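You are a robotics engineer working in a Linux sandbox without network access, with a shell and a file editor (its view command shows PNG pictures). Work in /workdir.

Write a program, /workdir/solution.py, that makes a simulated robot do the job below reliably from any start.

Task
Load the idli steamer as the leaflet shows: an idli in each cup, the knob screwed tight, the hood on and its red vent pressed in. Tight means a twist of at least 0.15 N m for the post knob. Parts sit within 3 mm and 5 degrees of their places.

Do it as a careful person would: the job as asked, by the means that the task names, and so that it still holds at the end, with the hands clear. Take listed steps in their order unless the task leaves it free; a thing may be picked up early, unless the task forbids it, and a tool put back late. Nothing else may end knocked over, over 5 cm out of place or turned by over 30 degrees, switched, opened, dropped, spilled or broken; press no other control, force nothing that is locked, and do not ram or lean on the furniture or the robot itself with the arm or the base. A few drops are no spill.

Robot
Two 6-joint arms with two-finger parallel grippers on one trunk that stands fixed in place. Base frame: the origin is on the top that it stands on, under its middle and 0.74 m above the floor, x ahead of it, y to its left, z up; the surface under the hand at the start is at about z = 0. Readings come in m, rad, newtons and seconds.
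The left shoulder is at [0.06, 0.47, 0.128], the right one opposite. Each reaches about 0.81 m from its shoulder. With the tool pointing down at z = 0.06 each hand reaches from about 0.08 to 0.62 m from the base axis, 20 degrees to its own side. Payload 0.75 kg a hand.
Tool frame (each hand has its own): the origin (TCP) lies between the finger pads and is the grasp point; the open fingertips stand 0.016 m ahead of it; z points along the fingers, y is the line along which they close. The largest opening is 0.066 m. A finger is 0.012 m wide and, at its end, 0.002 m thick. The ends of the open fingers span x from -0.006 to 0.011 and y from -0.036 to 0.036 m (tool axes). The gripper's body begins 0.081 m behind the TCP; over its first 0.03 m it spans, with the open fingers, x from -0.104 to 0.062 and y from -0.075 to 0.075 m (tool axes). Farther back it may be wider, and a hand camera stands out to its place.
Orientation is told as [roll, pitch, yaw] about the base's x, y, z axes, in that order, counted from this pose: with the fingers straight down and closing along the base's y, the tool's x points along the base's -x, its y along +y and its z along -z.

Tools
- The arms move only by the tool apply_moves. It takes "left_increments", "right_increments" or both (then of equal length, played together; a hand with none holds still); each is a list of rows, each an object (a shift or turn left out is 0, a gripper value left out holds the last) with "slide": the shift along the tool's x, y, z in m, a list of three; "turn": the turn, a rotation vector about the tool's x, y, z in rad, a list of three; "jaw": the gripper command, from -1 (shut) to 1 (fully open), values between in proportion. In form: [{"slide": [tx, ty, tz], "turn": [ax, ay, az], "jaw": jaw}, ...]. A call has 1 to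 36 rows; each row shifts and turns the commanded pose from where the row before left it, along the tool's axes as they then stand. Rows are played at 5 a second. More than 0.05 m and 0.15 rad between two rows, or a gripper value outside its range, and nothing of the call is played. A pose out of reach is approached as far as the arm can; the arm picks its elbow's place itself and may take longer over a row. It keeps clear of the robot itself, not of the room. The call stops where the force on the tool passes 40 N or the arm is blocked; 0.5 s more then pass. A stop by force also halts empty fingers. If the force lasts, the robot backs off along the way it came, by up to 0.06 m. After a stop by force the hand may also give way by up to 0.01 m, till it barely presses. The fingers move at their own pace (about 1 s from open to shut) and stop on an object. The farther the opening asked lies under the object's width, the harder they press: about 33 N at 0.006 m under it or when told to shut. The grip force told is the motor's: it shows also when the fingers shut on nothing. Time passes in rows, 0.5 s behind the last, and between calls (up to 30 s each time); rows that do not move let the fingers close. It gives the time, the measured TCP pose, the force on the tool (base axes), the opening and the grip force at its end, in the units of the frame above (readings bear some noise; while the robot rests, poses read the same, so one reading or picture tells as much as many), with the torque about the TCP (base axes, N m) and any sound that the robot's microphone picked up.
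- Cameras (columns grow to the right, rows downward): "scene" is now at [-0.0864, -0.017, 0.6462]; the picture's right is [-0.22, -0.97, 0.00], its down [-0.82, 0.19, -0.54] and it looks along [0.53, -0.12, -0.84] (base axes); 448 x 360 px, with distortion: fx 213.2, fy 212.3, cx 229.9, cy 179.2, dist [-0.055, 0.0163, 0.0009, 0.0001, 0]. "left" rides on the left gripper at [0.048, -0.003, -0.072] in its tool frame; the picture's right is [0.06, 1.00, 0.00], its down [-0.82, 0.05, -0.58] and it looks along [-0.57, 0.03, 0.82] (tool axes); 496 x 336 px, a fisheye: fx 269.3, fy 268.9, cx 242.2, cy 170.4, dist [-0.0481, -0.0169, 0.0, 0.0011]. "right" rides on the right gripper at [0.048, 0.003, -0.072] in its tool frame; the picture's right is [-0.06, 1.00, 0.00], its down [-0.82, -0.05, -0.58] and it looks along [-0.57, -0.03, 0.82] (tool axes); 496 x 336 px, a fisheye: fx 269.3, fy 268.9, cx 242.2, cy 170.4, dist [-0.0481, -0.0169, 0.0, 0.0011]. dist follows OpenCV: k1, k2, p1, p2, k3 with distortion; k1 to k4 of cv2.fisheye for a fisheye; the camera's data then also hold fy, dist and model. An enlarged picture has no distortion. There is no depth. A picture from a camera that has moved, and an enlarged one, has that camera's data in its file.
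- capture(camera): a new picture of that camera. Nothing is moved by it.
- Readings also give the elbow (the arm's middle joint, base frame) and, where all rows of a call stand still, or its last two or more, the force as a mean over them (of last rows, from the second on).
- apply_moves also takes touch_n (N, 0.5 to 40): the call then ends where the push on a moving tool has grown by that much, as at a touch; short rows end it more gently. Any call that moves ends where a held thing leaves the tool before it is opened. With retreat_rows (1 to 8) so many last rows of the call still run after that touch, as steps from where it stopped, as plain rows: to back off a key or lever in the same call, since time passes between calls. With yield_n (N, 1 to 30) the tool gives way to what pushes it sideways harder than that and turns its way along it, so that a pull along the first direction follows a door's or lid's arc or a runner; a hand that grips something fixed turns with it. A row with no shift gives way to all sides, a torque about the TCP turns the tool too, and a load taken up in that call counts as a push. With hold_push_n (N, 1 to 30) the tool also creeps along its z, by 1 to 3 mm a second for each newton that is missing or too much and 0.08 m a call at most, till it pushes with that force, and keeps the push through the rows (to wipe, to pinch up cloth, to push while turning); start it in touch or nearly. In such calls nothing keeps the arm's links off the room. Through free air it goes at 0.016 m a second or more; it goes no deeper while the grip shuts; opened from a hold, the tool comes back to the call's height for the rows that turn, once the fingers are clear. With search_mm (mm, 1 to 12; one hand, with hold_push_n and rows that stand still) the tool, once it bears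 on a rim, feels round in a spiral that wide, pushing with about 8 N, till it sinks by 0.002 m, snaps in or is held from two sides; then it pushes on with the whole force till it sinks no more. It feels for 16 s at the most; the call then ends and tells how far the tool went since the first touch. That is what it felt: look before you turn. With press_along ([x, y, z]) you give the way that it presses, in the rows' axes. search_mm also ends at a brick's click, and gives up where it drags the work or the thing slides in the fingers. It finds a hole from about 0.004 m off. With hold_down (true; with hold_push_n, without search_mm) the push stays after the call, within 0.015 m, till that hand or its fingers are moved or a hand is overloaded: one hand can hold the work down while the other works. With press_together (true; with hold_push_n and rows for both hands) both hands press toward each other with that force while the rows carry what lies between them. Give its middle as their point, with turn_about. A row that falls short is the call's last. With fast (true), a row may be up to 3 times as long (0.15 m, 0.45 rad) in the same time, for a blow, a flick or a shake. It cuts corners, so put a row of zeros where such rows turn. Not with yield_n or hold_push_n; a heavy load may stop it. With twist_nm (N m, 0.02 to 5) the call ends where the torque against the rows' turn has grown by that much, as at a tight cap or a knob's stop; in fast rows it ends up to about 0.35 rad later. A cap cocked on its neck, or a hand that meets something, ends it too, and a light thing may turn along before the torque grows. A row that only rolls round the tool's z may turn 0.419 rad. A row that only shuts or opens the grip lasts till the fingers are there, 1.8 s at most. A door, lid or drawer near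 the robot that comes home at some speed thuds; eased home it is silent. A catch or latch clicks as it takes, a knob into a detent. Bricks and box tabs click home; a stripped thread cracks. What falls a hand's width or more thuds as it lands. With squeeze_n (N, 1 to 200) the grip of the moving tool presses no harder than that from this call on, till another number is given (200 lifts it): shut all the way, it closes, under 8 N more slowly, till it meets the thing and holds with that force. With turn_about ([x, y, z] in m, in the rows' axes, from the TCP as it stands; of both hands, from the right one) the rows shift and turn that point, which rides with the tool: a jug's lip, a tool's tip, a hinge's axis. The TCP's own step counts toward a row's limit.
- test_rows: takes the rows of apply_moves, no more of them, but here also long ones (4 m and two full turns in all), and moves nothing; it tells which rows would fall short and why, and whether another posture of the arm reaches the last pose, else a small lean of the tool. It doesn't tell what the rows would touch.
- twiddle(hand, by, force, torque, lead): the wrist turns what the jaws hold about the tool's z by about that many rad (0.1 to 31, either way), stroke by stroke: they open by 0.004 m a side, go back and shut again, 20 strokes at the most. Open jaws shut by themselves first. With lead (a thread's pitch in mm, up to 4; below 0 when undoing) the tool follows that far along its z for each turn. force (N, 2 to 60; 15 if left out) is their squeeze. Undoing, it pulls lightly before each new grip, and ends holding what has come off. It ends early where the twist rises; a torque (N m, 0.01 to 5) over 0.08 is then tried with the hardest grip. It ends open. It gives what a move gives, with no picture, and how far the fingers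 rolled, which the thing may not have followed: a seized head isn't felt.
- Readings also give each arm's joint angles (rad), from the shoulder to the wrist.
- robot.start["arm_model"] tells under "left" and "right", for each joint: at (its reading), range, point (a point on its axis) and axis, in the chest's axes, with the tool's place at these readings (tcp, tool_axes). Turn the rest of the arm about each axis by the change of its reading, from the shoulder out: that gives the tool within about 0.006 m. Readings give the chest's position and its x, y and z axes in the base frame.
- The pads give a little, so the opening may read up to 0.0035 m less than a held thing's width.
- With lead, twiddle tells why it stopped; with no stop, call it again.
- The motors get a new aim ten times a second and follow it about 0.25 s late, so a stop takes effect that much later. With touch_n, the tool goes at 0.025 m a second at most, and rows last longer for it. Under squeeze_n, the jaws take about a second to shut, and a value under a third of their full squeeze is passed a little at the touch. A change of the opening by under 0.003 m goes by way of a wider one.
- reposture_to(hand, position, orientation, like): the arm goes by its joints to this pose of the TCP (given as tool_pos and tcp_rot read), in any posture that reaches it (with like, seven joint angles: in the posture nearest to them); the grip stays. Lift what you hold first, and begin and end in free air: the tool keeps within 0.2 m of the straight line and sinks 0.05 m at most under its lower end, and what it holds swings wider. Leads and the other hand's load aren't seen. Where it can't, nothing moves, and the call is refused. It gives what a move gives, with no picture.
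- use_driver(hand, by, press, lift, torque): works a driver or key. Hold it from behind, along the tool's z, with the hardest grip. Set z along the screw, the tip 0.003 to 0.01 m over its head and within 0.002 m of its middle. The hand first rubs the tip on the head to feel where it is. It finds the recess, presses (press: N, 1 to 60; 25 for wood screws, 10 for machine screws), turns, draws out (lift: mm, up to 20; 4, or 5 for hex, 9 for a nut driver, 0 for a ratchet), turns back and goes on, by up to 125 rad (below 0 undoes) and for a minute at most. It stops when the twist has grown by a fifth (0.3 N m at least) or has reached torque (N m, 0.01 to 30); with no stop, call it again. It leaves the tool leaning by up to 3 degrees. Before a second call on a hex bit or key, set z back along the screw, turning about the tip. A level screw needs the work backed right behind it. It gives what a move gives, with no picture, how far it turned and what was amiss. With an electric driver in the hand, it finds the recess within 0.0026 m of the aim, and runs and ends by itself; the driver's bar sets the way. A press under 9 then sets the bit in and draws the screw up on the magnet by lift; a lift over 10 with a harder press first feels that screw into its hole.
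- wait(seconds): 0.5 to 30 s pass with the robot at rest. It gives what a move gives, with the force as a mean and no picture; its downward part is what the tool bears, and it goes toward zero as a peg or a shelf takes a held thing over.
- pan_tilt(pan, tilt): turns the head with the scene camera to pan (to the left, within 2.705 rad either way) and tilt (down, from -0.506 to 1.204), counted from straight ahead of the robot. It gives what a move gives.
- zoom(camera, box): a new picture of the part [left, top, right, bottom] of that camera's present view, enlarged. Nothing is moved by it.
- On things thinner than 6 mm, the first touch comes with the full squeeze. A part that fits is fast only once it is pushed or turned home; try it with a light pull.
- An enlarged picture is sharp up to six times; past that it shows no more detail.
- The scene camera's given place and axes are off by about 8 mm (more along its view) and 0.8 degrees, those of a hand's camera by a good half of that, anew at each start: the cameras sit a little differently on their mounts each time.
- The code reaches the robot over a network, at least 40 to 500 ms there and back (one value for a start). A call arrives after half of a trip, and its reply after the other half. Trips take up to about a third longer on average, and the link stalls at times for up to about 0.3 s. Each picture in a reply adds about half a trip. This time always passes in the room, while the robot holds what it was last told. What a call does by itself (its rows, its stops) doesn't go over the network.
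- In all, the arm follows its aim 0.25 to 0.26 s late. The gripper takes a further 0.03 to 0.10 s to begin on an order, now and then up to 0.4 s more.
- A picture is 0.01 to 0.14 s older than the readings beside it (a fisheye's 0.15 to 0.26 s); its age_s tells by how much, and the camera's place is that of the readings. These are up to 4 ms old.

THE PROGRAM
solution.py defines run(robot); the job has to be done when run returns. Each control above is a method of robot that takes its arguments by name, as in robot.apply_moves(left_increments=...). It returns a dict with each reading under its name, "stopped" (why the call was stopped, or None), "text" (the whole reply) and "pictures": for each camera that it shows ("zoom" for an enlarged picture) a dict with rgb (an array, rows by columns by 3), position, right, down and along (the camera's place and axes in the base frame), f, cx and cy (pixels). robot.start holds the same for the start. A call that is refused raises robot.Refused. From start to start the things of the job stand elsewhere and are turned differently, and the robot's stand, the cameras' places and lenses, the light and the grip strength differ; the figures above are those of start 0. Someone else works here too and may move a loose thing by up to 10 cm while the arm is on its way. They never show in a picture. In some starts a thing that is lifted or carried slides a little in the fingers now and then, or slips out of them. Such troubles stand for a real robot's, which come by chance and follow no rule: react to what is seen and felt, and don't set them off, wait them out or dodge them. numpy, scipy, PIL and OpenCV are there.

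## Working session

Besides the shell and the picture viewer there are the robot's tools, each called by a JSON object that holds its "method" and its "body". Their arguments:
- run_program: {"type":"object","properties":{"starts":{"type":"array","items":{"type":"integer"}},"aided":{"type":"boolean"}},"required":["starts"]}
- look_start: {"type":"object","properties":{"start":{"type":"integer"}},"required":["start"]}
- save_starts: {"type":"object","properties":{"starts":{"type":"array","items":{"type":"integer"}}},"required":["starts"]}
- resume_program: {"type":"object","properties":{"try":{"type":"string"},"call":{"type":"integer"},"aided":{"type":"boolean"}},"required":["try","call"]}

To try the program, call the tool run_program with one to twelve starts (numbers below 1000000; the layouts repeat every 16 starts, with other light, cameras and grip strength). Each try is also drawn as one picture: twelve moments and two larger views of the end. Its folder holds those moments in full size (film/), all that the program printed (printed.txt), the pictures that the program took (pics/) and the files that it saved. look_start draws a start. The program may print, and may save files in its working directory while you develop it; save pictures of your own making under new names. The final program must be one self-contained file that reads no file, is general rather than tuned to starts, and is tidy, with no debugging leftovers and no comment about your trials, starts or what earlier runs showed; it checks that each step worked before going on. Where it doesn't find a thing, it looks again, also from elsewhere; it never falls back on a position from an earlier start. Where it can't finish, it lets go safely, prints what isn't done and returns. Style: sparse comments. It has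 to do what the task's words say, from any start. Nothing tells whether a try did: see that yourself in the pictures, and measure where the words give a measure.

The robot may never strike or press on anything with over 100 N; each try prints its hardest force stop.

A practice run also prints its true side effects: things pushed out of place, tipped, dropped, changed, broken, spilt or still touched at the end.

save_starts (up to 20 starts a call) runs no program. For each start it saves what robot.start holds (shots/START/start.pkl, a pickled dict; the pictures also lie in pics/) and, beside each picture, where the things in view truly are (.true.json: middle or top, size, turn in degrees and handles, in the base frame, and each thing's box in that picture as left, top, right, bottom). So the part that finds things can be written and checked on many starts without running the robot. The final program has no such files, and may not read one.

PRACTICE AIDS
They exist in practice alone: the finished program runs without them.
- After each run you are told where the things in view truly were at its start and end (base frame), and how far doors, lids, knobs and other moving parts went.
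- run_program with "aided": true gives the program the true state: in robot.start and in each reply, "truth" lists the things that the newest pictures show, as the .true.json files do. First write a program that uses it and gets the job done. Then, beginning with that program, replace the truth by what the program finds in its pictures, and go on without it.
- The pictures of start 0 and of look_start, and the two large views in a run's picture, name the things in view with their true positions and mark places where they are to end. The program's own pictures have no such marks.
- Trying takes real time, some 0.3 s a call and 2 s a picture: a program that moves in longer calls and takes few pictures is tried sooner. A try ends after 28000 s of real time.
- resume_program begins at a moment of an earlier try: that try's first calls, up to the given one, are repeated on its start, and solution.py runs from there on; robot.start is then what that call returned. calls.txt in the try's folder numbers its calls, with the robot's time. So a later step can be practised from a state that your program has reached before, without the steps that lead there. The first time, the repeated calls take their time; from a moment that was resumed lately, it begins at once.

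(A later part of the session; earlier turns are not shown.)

```bash
cd /workdir && wc -l src/*.py && grep -v " ok .*| $" tmp/a.txt | head -20; wc -l tmp/a.txt; cat src/p8_steps.py
```

```text
   130 src/dbg.py
   131 src/p1_geom.py
   141 src/p2_shapes.py
   205 src/p3_vision.py
   169 src/p4_arm.py
   138 src/p5_plan.py
   368 src/p6_job.py
   277 src/p7_work.py
   396 src/p8_steps.py
  1955 total
74 FAIL 4 342s cpu 21 dish[ 377 -159]>[ 396 -184]@19 mould[446 168]>[481 194]@19 knob[ 523 -156]>[ 487 -111]@4 | set knob: there is no room to grasp the knob
99 FAIL 4 362s cpu 14 mould[420 265]>[413 217]@19 idli[  53 -176]>[  -3 -192]@18 knob[ 482 -145]>[446 -64]@4 | set knob: there is no room to grasp the knob
137 FAIL 16 170s cpu 10 dish[ 322 -108]>[ 355 -120]@19 | fill cup: no room to put the idli down
88 tmp/a.txt


# ------------------------------------------------------------------ the job

ROLL_LIMIT = 2.7
KNOB_SEAT, VENT_SEAT, HOOD_TOP = (COLLAR + 3 * HUB) * MM, .1663, .176
TIGHT = .3
TRIES = 7


class Job(Hands):

    def __init__(self, robot):
        super().__init__(robot)
        self.checked = 0

    def seated(self, kind):
        return [t for t in self.all(kind) if t.home]

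    def lacking(self, kind):
        return COUNT[kind] - sum(not t.missing for t in self.all(kind))

    def locate(self, kind):
        """Seeks things that are not accounted for: from the head, then with the hand where the head cannot see."""
        if self.lacking(kind):
            self.survey()
        if self.lacking(kind) and kind is CAKE and self.tiers:
            self.search_mould()
        tall = [t.place * [1, 1, 0] for t in self.all(DISH) + self.all(HOOD, aboard=False)]
        lost = [t.place * [1, 1, 0] for t in self.all(kind) if t.missing]
        for point in lost + [p + .15 * unit(p) for p in tall] + list(grid([.3, -.17, 0], (.12, .3), (.24, .3))):
            if self.lacking(kind) and any(self.view(self.right, point, *way, .26) for way in ((0, -10), (40, 5), (-40, 5), (0, 30))):
                cam = self.right.picture()
                self.mask(cam)
                self.match(kind, cam, [fit for fit in self.detect(cam, kind, point, .16, min(COUNT[kind], 5)) if fit.good])
        for thing in self.all(kind, aboard=False):
            if thing.fallen and not thing.missing and kind in (KNOB, VENT):
                self.stand_up(thing)

    def search_mould(self):
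        """An idli that was lost on the way may have fallen on the top mould."""
        cam, mould = self.inspect(), self.tiers[-1]
        taken = np.array([mould.place] + [t.place for t in self.all(CAKE, aboard=True) if t.place[2] > mould.place[2] - .003])
        for idli in [t for t in self.all(CAKE) if t.missing][:1]:
            for _, place in seek(cam, CAKE, mould.place + [0, 0, .007], .07, 2, lambda X: norm((X[:, None] - taken)[..., :2]).min(1) > .03):
                fit = Fit([cam], CAKE.shape, shift(*place), narrowing(cam, place, .006), (.008, .008, .004, .1, .1, .001),
                          self.screens(mould), shift(*CAKE.middle))
                if idli.missing and fit.good and abs(fit.T[2, 3] - place[2]) < .012:
                    idli.T, idli.aboard, idli.missing = fit.T, True, False

    def find(self, kind):
        """The things of a kind that are still to be put; one that lies badly on the steamer comes first."""
        self.locate(kind)
        found = [t for t in self.all(kind) if not t.home and not t.missing]
        if not found:
            raise Trouble('no %s was found' % kind.name)
        return [t for t in found if t.aboard] or found

    def inspect(self):
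        """Measures from above where the steamer stands; returns the picture."""
        arm, dish = self.right, self.one(DISH)
        top = (self.tiers or [dish])[-1]
        for yaw, tilt in ((0, -5), (-40, 5), (30, 15)):
            if self.view(arm, top.place + [0, 0, .02], yaw, tilt, max(.2, .26 - top.place[2])):
                cam = arm.picture(np.vstack([dish.hull(.01), top.hull(.015)]))
                if self.look(arm, top, .025, cam):
                    self.look(arm, dish, .003, cam)
                    return cam
        raise Trouble('the steamer is not where it was')

    def thread(self, arm, seat, top, depth, slack):
        """Lowers the load by depth into or over what it meets at the height top above seat."""
        for offset in SPIRAL:
            there = shift(*offset) @ seat
            self.aim(arm, up(top + .0025, there), slack)
            if self.lower(arm, up(top - depth, there), speed=.02) < depth / 2:
                return there
            self.lower(arm, up(top + .006, there))
            self.look_at_load(arm)
        raise Trouble('the %s does not go on' % arm.load.kind.name)

    def full_stack(self):
        """Stand-ins for the steamer when it is loaded."""
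        top = up((COLLAR + 2 * HUB) * MM, self.one(DISH).T)
        return [Thing(MOULD, top)] + [Thing(CAKE, top @ shift(*(cup + [0, 0, CUP_FLOOR]) * MM)) for cup in CUPS]

    def make_room(self):
        """The knob and the vent are moved now if the loaded steamer would be in the way of taking them."""
        gone, extra = self.all(MOULD, aboard=False) + self.all(CAKE, aboard=False), self.full_stack()
        for kind, tilts in ((KNOB, np.zeros(1)), (VENT, np.arange(0, 31, 10))):
            self.locate(kind)
            for thing in self.all(kind, aboard=False):
                if not thing.missing and self.pick_cost(self.right, thing, tilts, gone, extra).min() > 4:
                    self.relay(thing, tilts, gone, extra)
            gone, extra = gone + self.all(KNOB) + self.all(HOOD), extra + [Thing(HOOD, up(LEDGE * MM, self.one(DISH).T))]

    def draw_steamer(self):
        """Carries the steamer a little way off by its post if the hood leaves the hand no room at the cups."""
        arm, dish, hood, tilts = self.right, self.one(DISH), self.one(HOOD), np.arange(35, 56, 5)
        if not hood or len(self.tiers) > 2 or norm(hood.place - dish.place) > .195:
            return
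        self.inspect()
        places = dish.place + .03 * circle(24)
        vacant = self.vacant(places, .092, *[t for t in self.things if t.aboard])
        way = shift(*places[(norm(places - hood.place) + .015 * vacant).argmax()] - dish.place)
        stud = up(.152 - KNOB.middle[2], dish.T)        # it is gripped as a knob would be that sat there
        cost = sum(self.pick_cost(arm, Thing(KNOB, T), tilts, [dish]) for T in (stud, way @ stud))
        if not np.isfinite(cost).any():
            raise Trouble('there is no room to grasp the post')
        G = stud @ grasps(KNOB, tilts)[np.unravel_index(cost.argmin(), cost.shape)]
        self.go(arm, back(G, .05))
        arm.jaws(.04)
        arm.slide(G)
        arm.settle(G, [0, 0, KNOB.depth], (.001, .001, .025))
        arm.jaws(0, squeeze_n=SQUEEZE[KNOB])
        if arm.width > .004:
            arm.slide(up(.005, G), up(.005, way @ G), way @ G, speed=.03, free=False)
            self.move_steamer(dish, way @ dish.T)
        arm.jaws(.04)
        arm.slide(back(arm.tool(), .05))
        self.survey()

    def stack_mould(self):
        arm, dish, tilts = self.right, self.one(DISH), np.arange(35, 56, 5)
        if self.tiers:
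            self.survey()
        else:
            self.inspect()
            self.draw_steamer()
            self.find_post()
        self.make_room()
        height = (COLLAR + HUB * len(self.tiers)) * MM
        top = STUD_TOP * MM - height
        mould = min(self.find(MOULD), key=lambda t: norm(t.place - SHOULDER['right']))
        later = self.put_cost(arm, mould, up(height, dish.T), tilts, top + .015)
        if norm(mould.place - SHOULDER['right']) > .735 or not (self.pick_cost(arm, mould, tilts) + later).min() < later.min() + 3:
            self.relay(mould, tilts)
        self.inspect()
        self.take(arm, mould, tilts, later)
        seat = up(height, dish.T)
        seat = seat @ self.bring(arm, seat, top + .015, THIRDS)
        self.check_steamer()
        seat = self.thread(arm, seat, top, .012, (.0006, .001, .012))
        if self.lower(arm, up(-.002, seat)) > .005 and self.lower(arm, up(-.012, seat)) > .015:
            self.lower(arm, up(top + .01, seat))
            raise Trouble('the mould does not go down the post')
        mould.T, mould.aboard, mould.home = seat, True, True
        self.tiers.append(mould)
        self.release(arm, .06)
        self.look(arm, mould, .007)

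    def cups(self):
        return [upright(self.tiers[-1].T @ shift(*(cup + [0, 0, CUP_FLOOR]) * MM)) for cup in CUPS]

    def fill_cup(self):
        arm, mould, tilts = self.right, self.tiers[-1], np.arange(-25, 26, 5)
        self.draw_steamer()
        loose = self.find(CAKE)
        plans = {i: self.put_cost(arm, loose[0], cup, tilts, .035) for i, cup in enumerate(self.cups())
                 if all(norm(t.place - cup[:3, 3]) > .02 for t in self.seated(CAKE))}
        order = sorted(plans, key=lambda i: -min(plans[i].min(), 50) + 99 * np.isinf(plans[i].min()))
        later = plans[order[0]]
        if not np.isfinite(later).any():
            raise Trouble('there is no room at the cups')
        # Those that the growing stack will hem in go first.
        costs = [(self.pick_cost(arm, t, tilts) + later).min() - min(self.pick_cost(arm, t, tilts[::2], extra=self.full_stack()).min(), 8)
                 for t in loose]
        idli = loose[np.argmin(costs)]
        if not np.isfinite(min(costs)):
            self.relay(idli, tilts[[later.argmin()]])
        self.take(arm, idli, tilts, later)

        def cup(index, off):
            """Where the idli is let go: with the fingertips over the cup's rim, off farther from the post."""
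            T = self.cups()[index]
            tips = put(T @ inv(arm.grip), np.vstack(finger_points(arm.width)))[:, 2].min()
            return up(max(.002, mould.place[2] + CUP_RIM * MM + .002 - tips), shift(*off * unit((T[:3, 3] - mould.place) * [1, 1, 0])) @ T)

        index = next((i for i in order if np.isfinite(self.room(arm, cup(i, .006), .035)).any()), order[0])
        turned = self.bring(arm, cup(index, .006), .035)
        if not self.look(arm, mould, .007):
            self.check_steamer()
        arm.slide(up(.006, cup(index, .004)) @ turned @ inv(arm.grip))
        self.aim(arm, cup(index, .0005) @ turned, (.0008, .001, .04))
        idli.T, idli.aboard = self.cups()[index], True
        self.release(arm, .04)
        cam = arm.picture()
        self.look(arm, mould, .004, cam)
        self.check_cup(idli, cam, .004)

    def check_cup(self, idli, cam, slack):
        T = self.sight(self.right, idli, .006, cam)
        idli.home = T is None or norm(put(T, CAKE.middle)[:2] - put(idli.T, CAKE.middle)[:2]) < slack
        if not idli.home:
            idli.T = T
            raise Trouble('an idli does not sit in its cup')
        rgb, seen = cam.read(cam.project(put(idli.T, circle(12) * .012 + CAKE.middle)))
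        if T is None and (tint(rgb, 'orange') * seen).mean() > .8:
            idli.home, idli.aboard, idli.missing = False, False, True
            raise Trouble('a cup is empty')

    def check_tier(self):
        """Looks at the full mould from above."""
        cam, mould = self.inspect(), self.tiers[-1]
        for idli in self.seated(CAKE):
            if idli.place[2] > mould.place[2] - .003:
                self.check_cup(idli, cam, .003)
        self.checked = len(self.tiers)

    def set_knob(self):
        arm, knob, tilts = self.right, self.find(KNOB)[0], np.zeros(1)
        dish = self.one(DISH)
        later = self.put_cost(arm, knob, up(STUD_TOP * MM, dish.T), tilts, .035)
        if not (self.pick_cost(arm, knob, tilts) + later).min() < 12:
            self.relay(knob, tilts)
        self.take(arm, knob, tilts, later)
        turned = self.bring(arm, up(STUD_TOP * MM, dish.T), .035)
        if not self.look(arm, self.tiers[-1], .007):
            self.check_steamer()
        seat = up(STUD_TOP * MM, dish.T) @ turned
        self.aim(arm, up(.003, seat), (.0005, .001, .012))
        self.lower(arm, up(-.004, seat), speed=.015)
        knob.aboard = True

    def stroke(self, arm):
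        """Turns the knob as far as the wrist goes, bearing down so that the dish stays; False where the twist rose."""
        while arm.q[5] < ROLL_LIMIT - .1:
            arm.press(13)
            if not arm.roll(min(ROLL_LIMIT - arm.q[5], 2.1), .06, twist_nm=.13):
                return False
        return True

    def tighten(self, arm):
        """Turns on in small steps; returns the twist that was reached."""
        arm.press(10)
        level, felt = arm.tool()[2, 3], [0, 0, 0]
        while len(felt) < 25 and np.mean(felt[-3:]) < TIGHT and arm.tool()[2, 3] > level - .003 and arm.roll(.03, .04):
            felt.append(arm.reply['right_moment'][2])
        return np.mean(felt[-3:])

    def regrip(self, arm, knob):
        if arm.load:
            arm.press(0)
            arm.load = None
            arm.jaws(.054)
        else:
            cost = self.pick_cost(arm, knob, np.zeros(1))[0]
            above = up(.05, upright(knob.T) @ grasps(KNOB, np.zeros(1))[0, cost.argmin()])
            self.go(arm, above)
            arm.jaws(.054)
            if self.look(arm, knob, .012):
                arm.slide(shift(*put(knob.T, KNOB.middle) - put(above, [0, 0, KNOB.depth])) @ above)
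        arm.roll(-ROLL_LIMIT - arm.q[5], .4)
        T = self.sight(arm, knob, .005)
        if T is None:
            knob.aboard, knob.missing = False, True
            raise Trouble('the knob is not to be seen on the post')
        dish = self.one(DISH)
        self.move_steamer(dish, shift(*(T - dish.T)[:2, 3]) @ dish.T)
        knob.T = upright(T)
        goal = shift(*put(T, KNOB.middle)) @ turn('z', heading(arm.tool() @ DOWN)) @ DOWN @ shift(-.001, 0, -KNOB.depth - .001)
        arm.settle(goal, [0, 0, KNOB.depth], (.001, .0015, .025))
        arm.jaws(0, squeeze_n=SQUEEZE[KNOB])
        arm.load, arm.grip = knob, inv(arm.tool()) @ knob.T
        self.check_grip(arm)

    def screw_knob(self):
        arm, knob, dish = self.right, self.one(KNOB), self.one(DISH)
        snug, felt = not arm.load, 0
        for _ in range(14):
            if snug or arm.q[5] > ROLL_LIMIT - .1:
                self.regrip(arm, knob)
            height = knob.place[2] - dish.place[2]
            if snug:
                felt = self.tighten(arm)
            snug = felt > TIGHT / 2 if snug else not self.stroke(arm)
            self.check_grip(arm)
            if felt >= TIGHT:
                break
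        arm.press(0)
        self.release(arm, .04)
        knob.T = up(height, dish.T)
        if felt < TIGHT or height > KNOB_SEAT + .004:
            raise Trouble('the knob does not come tight on the mould')
        knob.T, knob.home = up(KNOB_SEAT, dish.T), True

    def put_hood(self):
        arm, dish, tilts, rise = self.right, self.one(DISH), np.arange(40, 61, 5), .175
        self.survey()
        self.make_room()
        hood = self.find(HOOD)[0]
        later = self.put_cost(arm, hood, up(LEDGE * MM, dish.T), tilts, rise)
        if not hood.aboard:
            if not (self.pick_cost(arm, hood, tilts) + later).min() < later.min() + 8:
                self.relay(hood, tilts)
            self.inspect()
        self.take(arm, hood, tilts, later)
        seat = up(LEDGE * MM, dish.T)
        seat = seat @ self.bring(arm, seat, rise)
        self.check_steamer()
        self.aim(arm, up(.03, seat), (.001, .002, .01))
        seat = self.thread(arm, seat, .009, .01, (.0006, .001, .01))
        hood.aboard = True
        self.release(arm, .06)
        self.look(arm, hood, .007)
        off = put(hood.T, HOOD.middle) - put(seat, HOOD.middle)
        if norm(off[:2]) > .004 or off[2] > .003:
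            raise Trouble('the hood does not sit in the dish')
        hood.T, hood.home = shift(*off) @ seat, True

    def press_vent(self):
        arm, vent, hood, tilts = self.right, self.find(VENT)[0], self.one(HOOD), np.arange(0, 31, 10)
        later = self.put_cost(arm, vent, up(HOOD_TOP, hood.T), tilts, .03)
        if not (self.pick_cost(arm, vent, tilts) + later).min() < 12:
            self.relay(vent, tilts)
        self.take(arm, vent, tilts, later)
        turned = self.bring(arm, up(HOOD_TOP, hood.T), .03)
        if not self.look(arm, hood, .007):
            self.check_steamer()
        arm.heard = []
        seat = self.thread(arm, up(VENT_SEAT, hood.T) @ turned, HOOD_TOP - VENT_SEAT, .0075, (.0005, .001, .015))
        vent.T, vent.aboard = up(.0015, seat), True
        self.release(arm, .04)
        if not self.look(arm, vent, .005) or norm(vent.place - put(hood.T, [0, 0, VENT_SEAT])) > .006:
            raise Trouble('the vent is not in the hood')
        self.push(arm, put(vent.T, [0, 0, VENT.rings[-1, 1]]))
        if arm.heard[-1:] != ['snap']:
            raise Trouble('the vent did not snap in')
        vent.home = True

    def push(self, arm, point):
        """Presses down on the point with the shut fingertips till something snaps."""
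        tips = np.array([[-.002, 0, .016], [.008, 0, .016]])
        T = arm.tool()
        corners = put(T, tips)
        T = shift(*point - [*corners.mean(0)[:2], corners[:, 2].min()]) @ T
        arm.jaws(0, squeeze_n=SQUEEZE[CAKE])
        arm.slide(up(.012, T))
        arm.slide(up(.001, T), speed=.03, free=False)
        for force in (10, 16, 22, 28):
            if 'snap' not in arm.heard:
                arm.press(force)
        arm.press(0)
        arm.slide(up(.04, arm.tool()))

    def put_aside(self, arm):
        """Frees the hand: the load is left on the steamer if it is there, else set down on the table."""
        self.check_grip(arm)
        if arm.load.aboard:
            arm.press(0)
            return self.release(arm, .04)
        for spot in self.spots(arm.load)[:150:3]:
            if self.room(arm, spot, .03).min() < 4:
                return self.set_down(arm, spot)
        raise Trouble('there is no free place for the ' + arm.load.kind.name)

    def recover(self):
        for arm in self.arms:
            if arm.load:
                self.put_aside(arm)
            arm.jaws(OPEN)
        if self.calibrated:
            self.survey()

    def remaining(self):
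        """The steps that are still to be done, in their order."""
        tiers, idlis, knob = len(self.tiers), len(self.seated(CAKE)), self.one(KNOB)
        steps = [] if self.calibrated else [self.calibrate]
        for tier in range(1, 4):
            steps += [self.stack_mould] * (tiers < tier) + [self.fill_cup] * min(3, 3 * tier - idlis)
            steps += [self.check_tier] * (self.checked < tier)
        steps += [self.set_knob] * (not (knob and knob.aboard))
        return steps + [s for s, kind in ((self.screw_knob, KNOB), (self.put_hood, HOOD), (self.press_vent, VENT)) if not self.seated(kind)]

    def attempt(self, action, *arguments):
        try:
            action(*arguments)
        except (Trouble, self.robot.Refused, ValueError, ArithmeticError, LookupError) as trouble:
            print('%s: %s' % (action.__name__.replace('_', ' '), trouble))
            return False
        return True


def run(robot):
    job = Job(robot)
    fewest, failures = np.inf, 0
    while job.remaining() and failures < TRIES:
        if len(job.remaining()) < fewest:
            fewest, failures = len(job.remaining()), 0
        if not job.attempt(job.remaining()[0]):
            failures += 1
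            any(job.attempt(job.recover) for _ in range(4))
    for arm in job.arms:
        job.attempt(job.park, arm)
    if job.remaining():
        print('Not done:', ', '.join(action.__name__.replace('_', ' ') for action in job.remaining()))
```

```bash
cd /workdir && cat src/p7_work.py
```

```text
# ------------------------------------------------------- taking and putting

YAWS = rad(np.arange(0, 360, 7.5))
THIRDS = THIRD * np.arange(3)
SQUEEZE = {CAKE: 10, MOULD: 200, KNOB: 200, VENT: 200, HOOD: 200}
HOVER = {CAKE: .05, MOULD: .085, KNOB: .05, VENT: .05, HOOD: .06}
SPIRAL = np.vstack([np.zeros(3), .002 * circle(6), .004 * circle(10)])
SLIDES = [EYE, shift(0, 0, .006), shift(0, 0, -.006), shift(.006), shift(-.006), shift(0, 0, .012)]
SWINGS = list(turn('y', np.outer([.15, .3, .45, .6, .8], [1, -1]).ravel()))
CLEARING = np.array([.25, -.08, 0])


def up(height, T):
    return shift(0, 0, height) @ T


def back(T, way):
    return T @ shift(0, 0, -way)


def opening(kind, spare):
    return min(kind.width + spare, OPEN)


def grasps(kind, tilts):
    """Tool poses in the part's own frame, by tilt and yaw."""
    return back(shift(*kind.middle) @ hand(YAWS, rad(tilts)[:, None]), kind.depth)


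def resting(kind, angle):
    """The pose of a part that lies tipped by angle, with its middle over the origin."""
    T = turn('y', angle) @ shift(*-kind.middle)
    return up(-put(T, kind.hull)[:, 2].min(), T)


def passes(G, way, rise):
    """The poses that a hand goes through at G: drawn back along the fingers, there, and lifted."""
    return np.stack([back(G, way), back(G, way / 2), G, up(rise / 2, G), up(rise, G)], -3)


def best_of(fits):
    """The first fit that is good enough, else the best, where the first has a start."""
    tried = []
    for fit in fits:
        if fit.strength > .85:
            return fit
        tried.append(fit)
    return max(tried, key=lambda fit: fit.strength + .07 * (fit is tried[0]))


class Hands(World):

    def screens(self, thing):
        """What may hide the thing from a hand's camera."""
        return [(t.kind.shape, t.T) for t in self.things if t is not thing and not t.missing and norm(t.place - thing.place) < .2]

    def sight(self, arm, thing, doubt, cam=None):
        """The pose of a thing as the hand's camera sees it, sought within doubt of its known place; or None."""
        kind = thing.kind
        cam = cam or arm.picture(None if kind is DISH else thing.hull(doubt))
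        tip = .03 if kind is CAKE or thing.aboard and kind is not DISH else .005
        prior = (.008, .008, .002 if thing.aboard or kind is CAKE else .0012, tip, tip, .1 if kind is MOULD else .001)

        def guesses():
            if doubt < .01 or thing.aboard or lean(thing.T) > .6:
                yield thing.T
            for _, place in seek(cam, kind, thing.place, doubt, 3) if doubt >= .01 else ():
                guess = shift(*place - thing.place) @ thing.T
                if kind is MOULD and norm(place - thing.place) > .015:
                    guess = guess @ turn('z', wrap(heading(mould_pose(cam, place)) - heading(guess), THIRD))
                yield guess
            if doubt >= .01 and not thing.aboard:
                yield from shift(*np.vstack([np.zeros(3), .007 * circle(5)]).T) @ thing.T

        def fitted(T):
            return Fit([cam], POST if kind is DISH else kind.shape, T, narrowing(cam, put(T, kind.middle), min(doubt, .006)),
                       prior, self.screens(thing), shift(*kind.middle))

        fit = best_of(map(fitted, guesses()))
        if kind is CAKE and .5 < fit.strength < .85:        # it may lean on something
            fit = best_of([fit, fitted(fit.T)])
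        return fit.T if fit.good else None

    def look(self, arm, thing, doubt=.025, cam=None):
        """Brings a thing's pose up to date; the whole steamer goes with any part that sits on it."""
        T = self.sight(arm, thing, doubt, cam)
        if T is not None and thing.home:
            self.move_steamer(thing, T)
        elif T is not None:
            thing.T = T
        return T is not None

    def pick_cost(self, arm, thing, tilts, gone=(), extra=()):
        kind = thing.kind
        poses = thing.T @ grasps(kind, tilts)
        cost = self.space(thing, *gone, extra=extra).cost(arm, passes(poses, HOVER[kind], .03), opening(kind, .013))
        for pose in thing.failed:
            cost += 3 * ramp(norm((poses - pose)[..., :3, :3].reshape(*cost.shape, 9)), 1.2, 0)
        return cost

    def put_cost(self, arm, thing, target, tilts, rise):
        """By tilt and grasp yaw, for the best of the turns that the part may be given at target."""
        kind = thing.kind
        cost = self.space(thing).cost(arm, passes(target @ grasps(kind, tilts), .03, rise), opening(kind, .008))
        if kind is MOULD and target[2, 3] > .01:
            return np.tile(cost.reshape(len(tilts), 3, -1).min(1), 3)
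        return cost.min(1, keepdims=True)

    def distrust(self, thing, why):
        """The thing has to be found anew."""
        thing.missing, thing.aboard = not thing.home, thing.home
        self.phantoms.append(thing.place)
        raise Trouble(why % thing.kind.name)

    def grasp(self, arm, thing, tilts, later):
        """Shuts the fingers on the thing with the best grasp, given what each would cost later on."""
        kind = thing.kind
        for _ in range(3):
            cost, before = self.pick_cost(arm, thing, tilts) + later, thing.place
            if not np.isfinite(cost).any():
                self.distrust(thing, 'there is no room to grasp the %s')
            grasp = grasps(kind, tilts)[np.unravel_index(cost.argmin(), cost.shape)]
            thing.failed.append(thing.T @ grasp)
            self.go(arm, back(thing.T @ grasp, HOVER[kind]))
            if not self.look(arm, thing):
                self.distrust(thing, 'the %s is not where it was')
            if norm(thing.place - before) < .01:
                break
            thing.failed.pop()
        goal = thing.T @ grasp
        arm.jaws(opening(kind, .013))
        arm.slide(back(goal, .012))
        arm.slide(goal, speed=.04, free=False)
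        if not arm.settle(goal, [0, 0, kind.depth], (.001, .001, .025)) and norm((arm.tool() - goal)[:3, 3]) > .003:
            arm.slide(back(goal, .04), free=False)
            raise Trouble('the fingers did not get round the ' + kind.name)
        arm.jaws(0, squeeze_n=SQUEEZE[kind])
        arm.load, arm.grip = thing, inv(arm.tool()) @ thing.T
        arm.grip[1, 3] -= put(arm.grip, kind.middle)[1]
        self.check_grip(arm)

    def take(self, arm, thing, tilts, later):
        self.grasp(arm, thing, tilts, later)
        thing.aboard = thing.fallen = False
        arm.slide(up(.025, arm.tool()))
        self.look_at_load(arm)
        thing.failed = []

    def check_grip(self, arm):
        thing = arm.load
        thing.T = arm.tool() @ arm.grip
        if abs(arm.width + .001 - thing.kind.width) > .005:
            arm.load, thing.missing, thing.aboard = None, not thing.home, thing.home
            raise Trouble('the %s is not in the fingers' % thing.kind.name)

    def look_at_load(self, arm):
        """Measures how the load lies in the fingers; returns how far it has slid."""
        self.check_grip(arm)
        thing, kind = arm.load, arm.load.kind
        cam, before = arm.picture(thing.hull(.012)), thing.hull()
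        prior = (.002 if kind is KNOB else .004, .0007, .004, .015, .04 if kind in (CAKE, KNOB) else .1, .015)

        def fitted(T, doubt):
            return Fit([cam], kind.shape, T, narrowing(cam, put(T, kind.middle), doubt), prior, pivot=inv(T) @ pads)

        pads = arm.tool() @ shift(0, 0, kind.depth)
        slips = [(EYE, .002)] + [(slip, .006) for slip in SLIDES + SWINGS[:2 if kind is CAKE else None]]
        fit = best_of(fitted(pads @ slip @ inv(pads) @ thing.T, doubt) for slip, doubt in slips)
        if norm(put(fit.T, kind.hull) - put(thing.T, kind.hull)).max() > .003:
            fit = fitted(fit.T, .003)
        if fit.strength < .45:
            if thing.fallen:        # it is only being put aside
                return 0.
            thing.fallen = True
            raise Trouble('the %s lies badly in the fingers' % kind.name)
        thing.T, arm.grip = fit.T, inv(arm.tool()) @ fit.T
        return norm(thing.hull() - before).max()

    def room(self, arm, target, rise, turns=YAWS):
        """The cost of putting the load at target, for each of the turns about target's axis."""
        poses = target @ turn('z', turns) @ inv(arm.grip)
        return self.space().cost(arm, passes(poses, .03, rise), opening(arm.load.kind, .008))

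    def bring(self, arm, target, rise, turns=YAWS):
        """Carries the load to rise above target; returns the best of the turns."""
        cost = self.room(arm, target, rise, turns)
        if not np.isfinite(cost).any():
            raise Trouble('no room to put the %s down' % arm.load.kind.name)
        turned = turn('z', turns[cost.argmin()])
        self.go(arm, up(rise, target @ turned @ inv(arm.grip)))
        if self.look_at_load(arm) > .004 and not np.isfinite(self.room(arm, target @ turned, rise, np.zeros(1))).all():
            raise Trouble('the %s has slid too far in the fingers' % arm.load.kind.name)
        return turned

    def aim(self, arm, T, slack):
        """Moves the load to T, closely."""
        for _ in range(3):
            arm.slide(T @ inv(arm.grip), speed=.05)
            arm.settle(T @ inv(arm.grip), arm.grip[:3, 3], slack)
            if self.look_at_load(arm) < .0012:
                break

    def lower(self, arm, T, speed=.04):
        """Moves the load toward T, in touch with something; returns how far it stays above."""
        arm.slide(T @ inv(arm.grip), speed=speed, free=False)
        self.check_grip(arm)
        return arm.load.place[2] - T[2, 3]

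    def release(self, arm, way=.03):
        thing, arm.load = arm.load, None
        arm.jaws(opening(thing.kind, .008))
        arm.slide(back(arm.tool(), way))

    def set_down(self, arm, spot):
        thing = arm.load
        spot = spot @ self.bring(arm, spot, .03)
        self.lower(arm, up(-.002, spot))
        self.release(arm)
        thing.T = shift(*put(thing.T, thing.kind.middle)[:2]) @ turn('z', heading(thing.T))

    def spots(self, thing):
        """Free places on the table, the handiest first."""
        radius = thing.kind.columns[0, 2] + .028
        places = self.bare[self.bare[:, 2] > radius] * [1, 1, 0]
        places = places[self.vacant(places, radius, thing) & (places[:, 0] > .1)]
        return shift(*places[np.argsort(norm(places - CLEARING))].T)

    def relay(self, thing, tilts, gone=(), extra=()):
        """Moves a thing to where the right hand can grasp it with one of the tilts, if there is such a place."""
        anyhow = np.arange(-30, 61, 10)
        for arm in sorted(self.arms, key=lambda arm: norm(thing.place - arm.foot[:3, 3]) + .1 * (arm is self.left)):
            pick = self.pick_cost(arm, thing, anyhow)
            for spot in self.spots(thing)[:120 * (pick.min() < 12):3]:
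                if self.pick_cost(self.right, Thing(thing.kind, spot), tilts, [thing, *gone], extra).min() < 1.5:
                    later = self.put_cost(arm, thing, spot, anyhow, .03)
                    if later.min() < 1.5 and (pick + later).min() < 14:
                        self.park(self.left if arm is self.right else self.right)
                        self.take(arm, thing, anyhow, later)
                        self.set_down(arm, spot)
                        self.park(self.left)
                        return

    def toppled(self, thing):
        """Looks from close by how a part lies that may have fallen."""
        arm, kind = self.right, thing.kind
        if not any(self.view(arm, thing.place + [0, 0, .012], *way, .14) for way in ((0, 0), (50, 20), (-50, 20), (0, 35))):
            return False
        cam = arm.picture(thing.hull(.03))
        found = seek(cam, kind, thing.place * [1, 1, 0], .03)
        if not found:
            self.distrust(thing, 'the %s is not where it was')
        rests = [EYE, resting(kind, np.pi)] + [turn('z', yaw) @ resting(kind, tip) for yaw in YAWS[::4] for tip in rad([50, 90])]
        poses = [Fit([cam], kind.shape, T, narrowing(cam, T[:3, 3], .006), (.008, .008, .002, .01, .01, .3), self.screens(thing),
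                     inv(T) @ shift(*put(T, kind.middle))).T for T in shift(*found[0][1]) @ rests]
        thing.T = max(poses, key=lambda T: sharpness(cam, kind.shape, T) + .3 * (lean(T) < .3))
        return lean(thing.T) > .3

    def stand_up(self, thing):
        """Brings a toppled part upright by quarter turns, with a new grasp for each."""
        arm, kind, tilts = self.right, thing.kind, np.arange(-135, 136, 10)
        for _ in range(5):
            thing.fallen = self.toppled(thing)
            if not thing.fallen:
                return
            pick, options = self.pick_cost(arm, thing, tilts), []
            for spot in self.spots(thing)[:48:16]:
                stood = self.put_cost(arm, thing, spot, tilts, .03)
                options.append((stood, spot))
                for T in () if (pick + stood).min() < 6 else spot @ turn('z', YAWS[::4]) @ resting(kind, np.pi / 2):
                    after = (self.pick_cost(arm, Thing(kind, T), tilts, [thing]) + stood).min()
                    options.append((self.put_cost(arm, thing, T, tilts, .03) + min(after, 10) + 6, T))
            later, goal = min(options, key=lambda option: (pick + option[0]).min())
            self.take(arm, thing, tilts, later)
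            self.set_down(arm, goal)
        raise Trouble('the %s does not stand up' % kind.name)
```

```bash
cd /workdir && cat src/p4_arm.py src/p5_plan.py
```

```text
# --------------------------------------------------------------------- arm

class Trouble(Exception):
    pass


SLIDING = np.array([2.2, 7.5, 6.3, 3.5, 3., 2.5]) * MM     # how far a moving joint trails its command
STICKING = np.array([6., 11., 9., 7.5, 8., 6.5]) * MM      # how far the command must lead to start it
STIFFNESS = np.array([43, 265, 227, 10, 37, 10.4])         # N m for each rad that it trails
SUBSETS = [list(c) for n in range(1, 7) for c in itertools.combinations(range(6), n)]
OPEN = .066


class Arm:
    """One arm, driven joint by joint with its friction and sag made up for.

    error holds the joints' zero errors, the misplacement of the arm's foot and that of its camera.
    """

    def __init__(self, robot, side):
        self.robot, self.side = robot, side
        self.foot = shift(*SHOULDER[side])
        self.error = np.zeros(18)
        self.read(robot.start)
        self.mount = inv(self.foot @ forward(self.q)) @ stated_pose(robot.start['pictures'][side])
        self.command, self.bias = self.q.copy(), np.zeros(6)
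        self.load = self.grip = None
        self.heard, self.fault = [], None

    def read(self, reply):
        self.reply = reply
        self.width = reply[self.side + '_width']
        q = np.delete(reply[self.side + '_joint angles'], 2) * ([-1, 1, 1, -1, 1, -1] if self.side == 'left' else 1)
        T = shift(*reply[self.side + '_tool_pos'])
        T[:3, :3] = Rotation.from_euler('xyz', reply[self.side + '_tcp_rot']).as_matrix()
        other = inverse(inv(self.foot) @ T @ DOWN)
        self.q = (q + other) / 2 if np.abs(other - q).max() < .02 else q

    def tool(self, q=None, error=None):
        error = self.error if error is None else error
        return self.foot @ step(error[6:12]) @ forward((self.q if q is None else q) + error[:6])

    def lens(self, error=None):
        return self.mount @ step((self.error if error is None else error)[12:])

    def joints(self, T):
        return inverse(inv(self.foot @ step(self.error[6:12])) @ T) - self.error[:6]

    def call(self, rows, **options):
        """False where the rows were stopped or fell short; the command is then what the joints read."""
        self.read(self.robot.apply_moves(**{self.side + '_increments': rows}, **options))
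        text = self.reply['text']
        self.heard += [word for word in ('snap', 'pop', 'crack') if word in text.partition('heard:')[2].split('\n')[0]]
        self.fault = self.reply['stopped'] or 'out of reach' in text and 'out of reach'
        if self.fault:
            self.command, self.bias = self.q.copy(), np.zeros(6)
        return not self.fault

    def play(self, commands, **options):
        for part in np.split(commands, range(36, len(commands), 36)):
            T = forward(np.vstack([self.command, part]))
            if not self.call([{'slide': d[:3].tolist(), 'turn': d[3:].tolist()} for d in gap(inv(T[:-1]) @ T[1:])], **options):
                return False
            self.command = part[-1]
        return True

    def follow(self, path, free=True, **options):
        """Runs through the joint readings in path, a row each. free: nothing is touched on the way."""
        way, turned, last, commands = np.zeros(6), self.q.copy(), self.q, []
        for q in path:
            now = np.where(np.abs(q - last) > 4e-4, np.sign(q - last), way)
            turned = np.where(now != way, last, turned)
            way, last = now, np.where(np.abs(q - last) > 4e-4, q, last)
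            commands.append(q + self.bias + SLIDING * way)
        if not self.play(np.array(commands), **options):
            return False
        lead = self.command - self.q
        if free:
            slid = np.abs(path[-1] - turned) > .008
            self.bias = np.where(slid, .2 * self.bias + .8 * (lead - SLIDING * way),
                                 np.clip(self.bias, lead - STICKING, lead + STICKING))
        return True

    def paced(self, path, speed):
        """Rows along a joint path that ease in and out."""
        T = forward(path)
        spin = np.arccos(np.clip(((T[1:, :3, :3] * T[:-1, :3, :3]).sum((1, 2)) - 1) / 2, -1, 1))
        rate = min(.55, 4 * speed + .1)
        cost = np.max([norm(np.diff(T[:, :3, 3], axis=0)) / speed, spin / rate,
                       np.abs(np.diff(path, axis=0)).max(1) / (1.6 * rate)], 0)
        along = np.r_[0, np.cumsum(cost + 1e-9)]
        ease = min(4, int(along[-1] * 5))
        pace = np.convolve(np.ones(int(np.ceil(along[-1] * 5))), np.ones(ease + 1))
        at = np.cumsum(pace) / pace.sum() * along[-1]
        return np.array([np.interp(at, along, column) for column in path.T]).T

    def straight(self, *goals):
        """Joint paths of straight moves from here through the goals."""
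        poses = [self.tool(), *goals]
        return [self.joints(between(A, B, np.linspace(0, 1, 12))) for A, B in zip(poses, poses[1:])]

    def slide(self, *goals, speed=.06, **options):
        legs = self.straight(*goals)
        if not all(smooth(leg) for leg in legs):
            raise Trouble('a straight move is out of reach')
        return self.follow(np.vstack([self.paced(leg, speed) for leg in legs]), **options)

    def settle(self, goal, point, slack, tries=7):
        """Nudges single joints till the tool's point and axes are within slack (across, up, angle) of goal."""
        weight = 1 / np.repeat(slack, [2, 1, 3])

        def miss(q):
            T = self.tool(q)
            return weight * np.r_[put(goal, point) - put(T, point), gap(goal @ inv(T))[3:]]

        for attempt in range(tries):
            e = miss(self.q)
            if norm(e) < 1 + .08 * attempt:
                return True
            J = np.array([(e - miss(self.q + d * 1e-4)) / 1e-4 for d in np.eye(6)]).T
            options = []
            for some in SUBSETS:
                A, d = J[:, some], np.zeros(6)
                d[some] = np.linalg.solve(A.T @ A + 2e3 * np.eye(len(some)), A.T @ e)
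                d = np.sign(d) * np.clip(np.abs(d), STICKING - SLIDING, .025)
                options.append((np.sum((J @ d - e) ** 2) + np.sum((A * .0015) ** 2), d))
            d = min(options, key=lambda option: option[0])[1]
            before, way = self.q, np.sign(d)
            if not self.play(np.tile(before + d + self.bias + SLIDING * way, (2, 1))):
                return False
            slid = (self.q - before) * way > .0015
            lead = self.command - self.q - SLIDING * way
            self.bias = np.clip(np.where(slid, .3 * self.bias + .7 * lead, self.bias + .002 * way),
                                self.bias - .006, self.bias + .006)
        return norm(miss(self.q)) < 1.6

    def press(self, force):
        """Bears straight down from where the tool is, with that force and no other."""
        rise = (self.tool(self.q + 1e-4 * np.eye(6))[:, 2, 3] - self.tool()[2, 3]) / 1e-4
        goal = self.q + self.bias - force * rise / STIFFNESS
        return self.play(self.command + np.outer([.4, .8, 1], goal - self.command))

    def roll(self, angle, pace, **options):
        """Turns the last joint alone, by at most pace a row."""
        rows = int(abs(angle) / pace) + 1
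        return self.play(self.command + np.outer(np.arange(1, rows + 1) * angle / rows, np.eye(6)[5]), **options)

    def jaws(self, width, **options):
        return self.call([{'jaw': float(np.clip(2 * width / OPEN - 1, -1, 1))}, {}], **options)

    def picture(self, points=None):
        """A picture from this hand, enlarged round the given points."""
        pose = self.tool() @ self.lens()
        wide = Cam(self.robot.start['pictures'][self.side], pose)
        box = None if points is None else wide.box(points)
        if box is None:
            cam = Cam(self.robot.capture(camera=self.side)['pictures'][self.side], pose)
        else:
            cam = Cam(self.robot.zoom(camera=self.side, box=box)['pictures']['zoom'], pose)
        for finger in finger_hulls(self.width):
            cam.cover(put(self.tool(), finger))
        return cam


def smooth(path):
    return bool(np.isfinite(path).all() and np.abs(np.diff(path, axis=0)).max() < .7
                and (path > np.minimum(LOW + [0, 0, .3, 0, .08, 0], path[0] - .01)).all() and (path < np.maximum(HIGH, path[0] + .01)).all())


# ---------------------------------------------------------------- clearance

def block(near, far, pitch=9):
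    """Points on the faces between two rectangles, each given as (x0, x1, y0, y1, z) in mm."""
    near, far = np.array(near, float), np.array(far, float)
    size = np.abs([max(near[1] - near[0], far[1] - far[0]), max(near[3] - near[2], far[3] - far[2]), far[4] - near[4]])
    u = np.stack(np.meshgrid(*[np.linspace(0, 1, int(s / pitch) + 2) for s in size]), -1).reshape(-1, 3)
    u = u[((u == 0) | (u == 1)).any(1)]
    r = near + u[:, 2:] * (far - near)
    return np.c_[r[:, 0] + u[:, 0] * (r[:, 1] - r[:, 0]), r[:, 2] + u[:, 1] * (r[:, 3] - r[:, 2]), r[:, 4]] * MM


FINGER = np.vstack([block((-5, 5, 0, 1.5, 16), (-10, 8, 1.5, 7.5, 1), 5), block((-12, 10, 2, 10, -6), (-27, 20, 5, 25, -45), 12),
                    block((-22, 20, 5, 25, -57), (-20, 20, 5, 25, -68), 14)])
BODY = np.vstack([block((-17, 17, -75, 75, -70), (-19, 19, -75, 75, -92), 12), block((-31, 31, -35, 35, -88), (-40, 16, -20, 20, -130), 14),
                  block((30, 42, -3, 3, -79), (30, 42, -3, 3, -85)),
                  put(shift(.048, 0, -.072) @ turn('y', rad(-35)), block((-7, 7, -7, 7, 2), (-7, 7, -7, 7, -14))),
                  put(shift(-.0825, 0, -.1046) @ turn('y', rad(25)), block((-21, 21, -21, 21, 0), (-21, 21, -21, 21, -23), 11)),
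                  block((-62, -45, -12, 12, -112), (-62, -45, -12, 12, -128), 12)])
FIXTURES = [(0, 0, .055, .05), (0, 0, .035, 1.)] + [
    column for x, y, _ in SHOULDER.values() for column in ((x, y, .1, .02), (x, y, .065, .15), (x - .11, y, .07, .075))]
BARRED = [(0, 0, .066)] + [(x, y, .129) for x, y, _ in SHOULDER.values()]      # the robot keeps its open fingers out of these
LEAFLET_LEAN, LEAFLET_HEIGHT = rad(26), .27


def finger_points(width):
    side = FINGER + [.003, width / 2, 0]
    return side, side * [1, -1, 1]


def finger_hulls(width):
    side = block((-5, 5, 0, 1.5, 16), (-30, 21, 7, 30, -56), 6) + [.003, width / 2, 0]
    return side, side * [1, -1, 1]


class Space:
    """What the arms must keep clear of: upright columns (x, y, radius, top) and leaning leaflets (x, y0, y1)."""

    def __init__(self, columns, leaflets):
        self.columns, self.leaflets = np.array(FIXTURES + list(columns), float), leaflets

    def distance(self, X, reach):
        """How far each point is from the nearest obstacle; exact up to reach."""
        x, y, z = X.reshape(-1, 3).T.astype(np.float32)
        d = z + .002
        for x0, y0, y1 in self.leaflets:
            k = np.flatnonzero(x > x0 - reach)
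            face = (x0 - x[k]) * np.cos(LEAFLET_LEAN) + z[k] * np.sin(LEAFLET_LEAN)
            d[k] = np.minimum(d[k], outside(outside(face, z[k] - LEAFLET_HEIGHT), np.maximum(y0 - y[k], y[k] - y1)))
        index, ceiling = np.arange(len(d)), np.inf
        for cx, cy, r, top in sorted(self.columns.tolist(), key=lambda column: -column[3]):
            if top < ceiling - .015:
                ceiling, k = top, np.flatnonzero(z < top + reach)
                x, y, z, index = x[k], y[k], z[k], index[k]
            k = np.flatnonzero((np.abs(x - cx) < r + reach) & (np.abs(y - cy) < r + reach))
            d[index[k]] = np.minimum(d[index[k]], outside(np.hypot(x[k] - cx, y[k] - cy) - r, z[k] - top))
        return d.reshape(X.shape[:-1])

    def margin(self, arm, q, width, least=0., load=None):
        """Clearance of each posture, as a share of the room that its tightest point should have."""
        tool = arm.tool(q)
        points = np.vstack([*finger_points(width), BODY] + ([] if load is None else [load]))
        wanted = np.maximum(np.clip(.002 + .11 * (.016 - points[:, 2]), .002, .012), least)
        share = (self.distance(put(tool, points), .025) / wanted).min(-1)
        sides = put(tool, [[0, .045, -.02], [0, -.045, -.02]])[..., :2]
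        for x, y, r in BARRED:
            share = np.minimum(share, (norm(sides - [x, y]).min(-1) - r) / .004)
        wrist = put(tool, [[0, 0, -.145], [0, 0, -.17], [0, 0, -.2]])
        fore = put(arm.foot @ elbow(q), np.outer(np.linspace(.1, .28, 7), [1, 0, 0]))
        return np.minimum(share, ((self.distance(np.concatenate([wrist, fore], -2), .07) - .036) / .018).min(-1))

    def cost(self, arm, poses, width):
        """poses: for each candidate the tool poses that it passes through."""
        q = arm.joints(poses)
        cost = strain(q).max(-1)
        cost[~(np.abs(np.diff(q, axis=-2)).max((-1, -2)) < 1.2)] = np.inf
        fit = np.isfinite(cost)
        if fit.any():
            share = self.margin(arm, q[fit].reshape(-1, 6), width).reshape(fit.sum(), -1).min(-1)
            cost[fit] += np.where(share > .3, 3 / np.clip(share, .3, 1.6) ** 2 - 3 / 1.6 ** 2, np.inf)
        return cost

    def climb(self, arm, P, height, width, load):
        """Two joint paths from P to that height: straight up, then drawn in and tipped if the arm is too short."""
        top = next((T for T in shift(0, 0, np.linspace(max(height - P[2, 3], 0), 0, 6)) @ P if np.isfinite(strain(arm.joints(T)))), P)
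        first, short = arm.joints(between(P, top, np.linspace(0, 1, 12))), height - top[2, 3]
        toward = unit((P[:3, 3] - arm.foot[:3, 3]) * [1, 1, 0])
        options = [(.3, first[-1:])]
        for inward, tip in itertools.product((0, .06, .12), (0, .25, .5)) if short > .01 else ():
            T = step([0, 0, 0, *np.cross(toward, [0, 0, tip])]) @ top
            T[:3, 3] = top[:3, 3] - inward * toward + [0, 0, short]
            leg = arm.joints(between(top, T, np.linspace(0, 1, 8)))
            if smooth(leg) and np.isfinite(strain(leg[-1])):
                options.append((min(self.margin(arm, leg, width, .008, load).min(), 1) - inward - .3 * tip, leg))
        return first, max(options, key=lambda option: option[0])[1]

    def route(self, arm, goal, width, load=None):
        """Joint paths up, across and down to goal, as low as there is room for."""
        start, best = arm.tool(), (0, None)
        for height in np.arange(min(start[2, 3], goal[2, 3], .42), .43, .025):
            (rise, leave), (sink, arrive) = (self.climb(arm, P, height, width, load) for P in (start, goal))
            for across in crossings(arm, leave[-1], arrive[-1], height):
                legs = [leg for leg in (rise, leave, across, arrive[::-1], sink[::-1]) if not np.ptp(leg, axis=0).max() < 1e-3]
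                if all(map(smooth, legs)):
                    share = self.margin(arm, across, width, .015, load)
                    # The ends may be tighter than is asked of the way between them.
                    near = [np.clip(s + 12 * norm(arm.tool(across)[:, :3, 3] - P[:3, 3]) + .6 * norm(across - q), .05, 1)
                            for s, P, q in ((.8 * share[0], start, rise[0]), (.8 * share[-1], goal, sink[0]))]
                    score = (share / np.minimum(*near)).min()
                    if score >= 1:
                        return legs
                    best = max(best, (score, legs), key=lambda option: option[0])
        if best[0] < .55:
            raise Trouble('no clear way for the %s arm' % arm.side)
        return best[1]


def outside(a, b):
    return np.sqrt(np.maximum(a, 0) ** 2 + np.maximum(b, 0) ** 2) + np.minimum(np.maximum(a, b), 0)


def crossings(arm, q0, q1, height):
    """Ways from one posture to another: swinging round the shoulder, joint by joint, and drawn in on the way."""
    u = np.linspace(0, 1, 25)[:, None]
    ends = []
    for T in arm.tool(np.array([q0, q1])):
        x, y, z = T[:3, 3] - arm.foot[:3, 3]
        yaw, tilt, roll = Rotation.from_matrix((T @ DOWN)[:3, :3]).as_euler('ZYX')
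        ends.append(np.array([np.arctan2(y, x), np.hypot(x, y), z, wrap(yaw - np.arctan2(y, x)), tilt, roll]))
    for inward in (0, .08, .16):
        az, r, z, yaw, tilt, roll = (ends[0] + u * (ends[1] - ends[0])).T
        arc = np.minimum(1, 1.6 * np.sin(np.pi * u[:, 0])) * (inward > 0)
        r, z = np.maximum(r - inward * arc, np.minimum(r, .24)), z + arc * np.maximum(height - arm.foot[2, 3] - z, 0)
        yield arm.joints(arm.foot @ turn('z', az) @ shift(r, 0, z) @ turn('z', yaw) @ turn('y', tilt) @ turn('x', roll) @ DOWN)
        if not inward:
            yield q0 + u * (q1 - q0)
```

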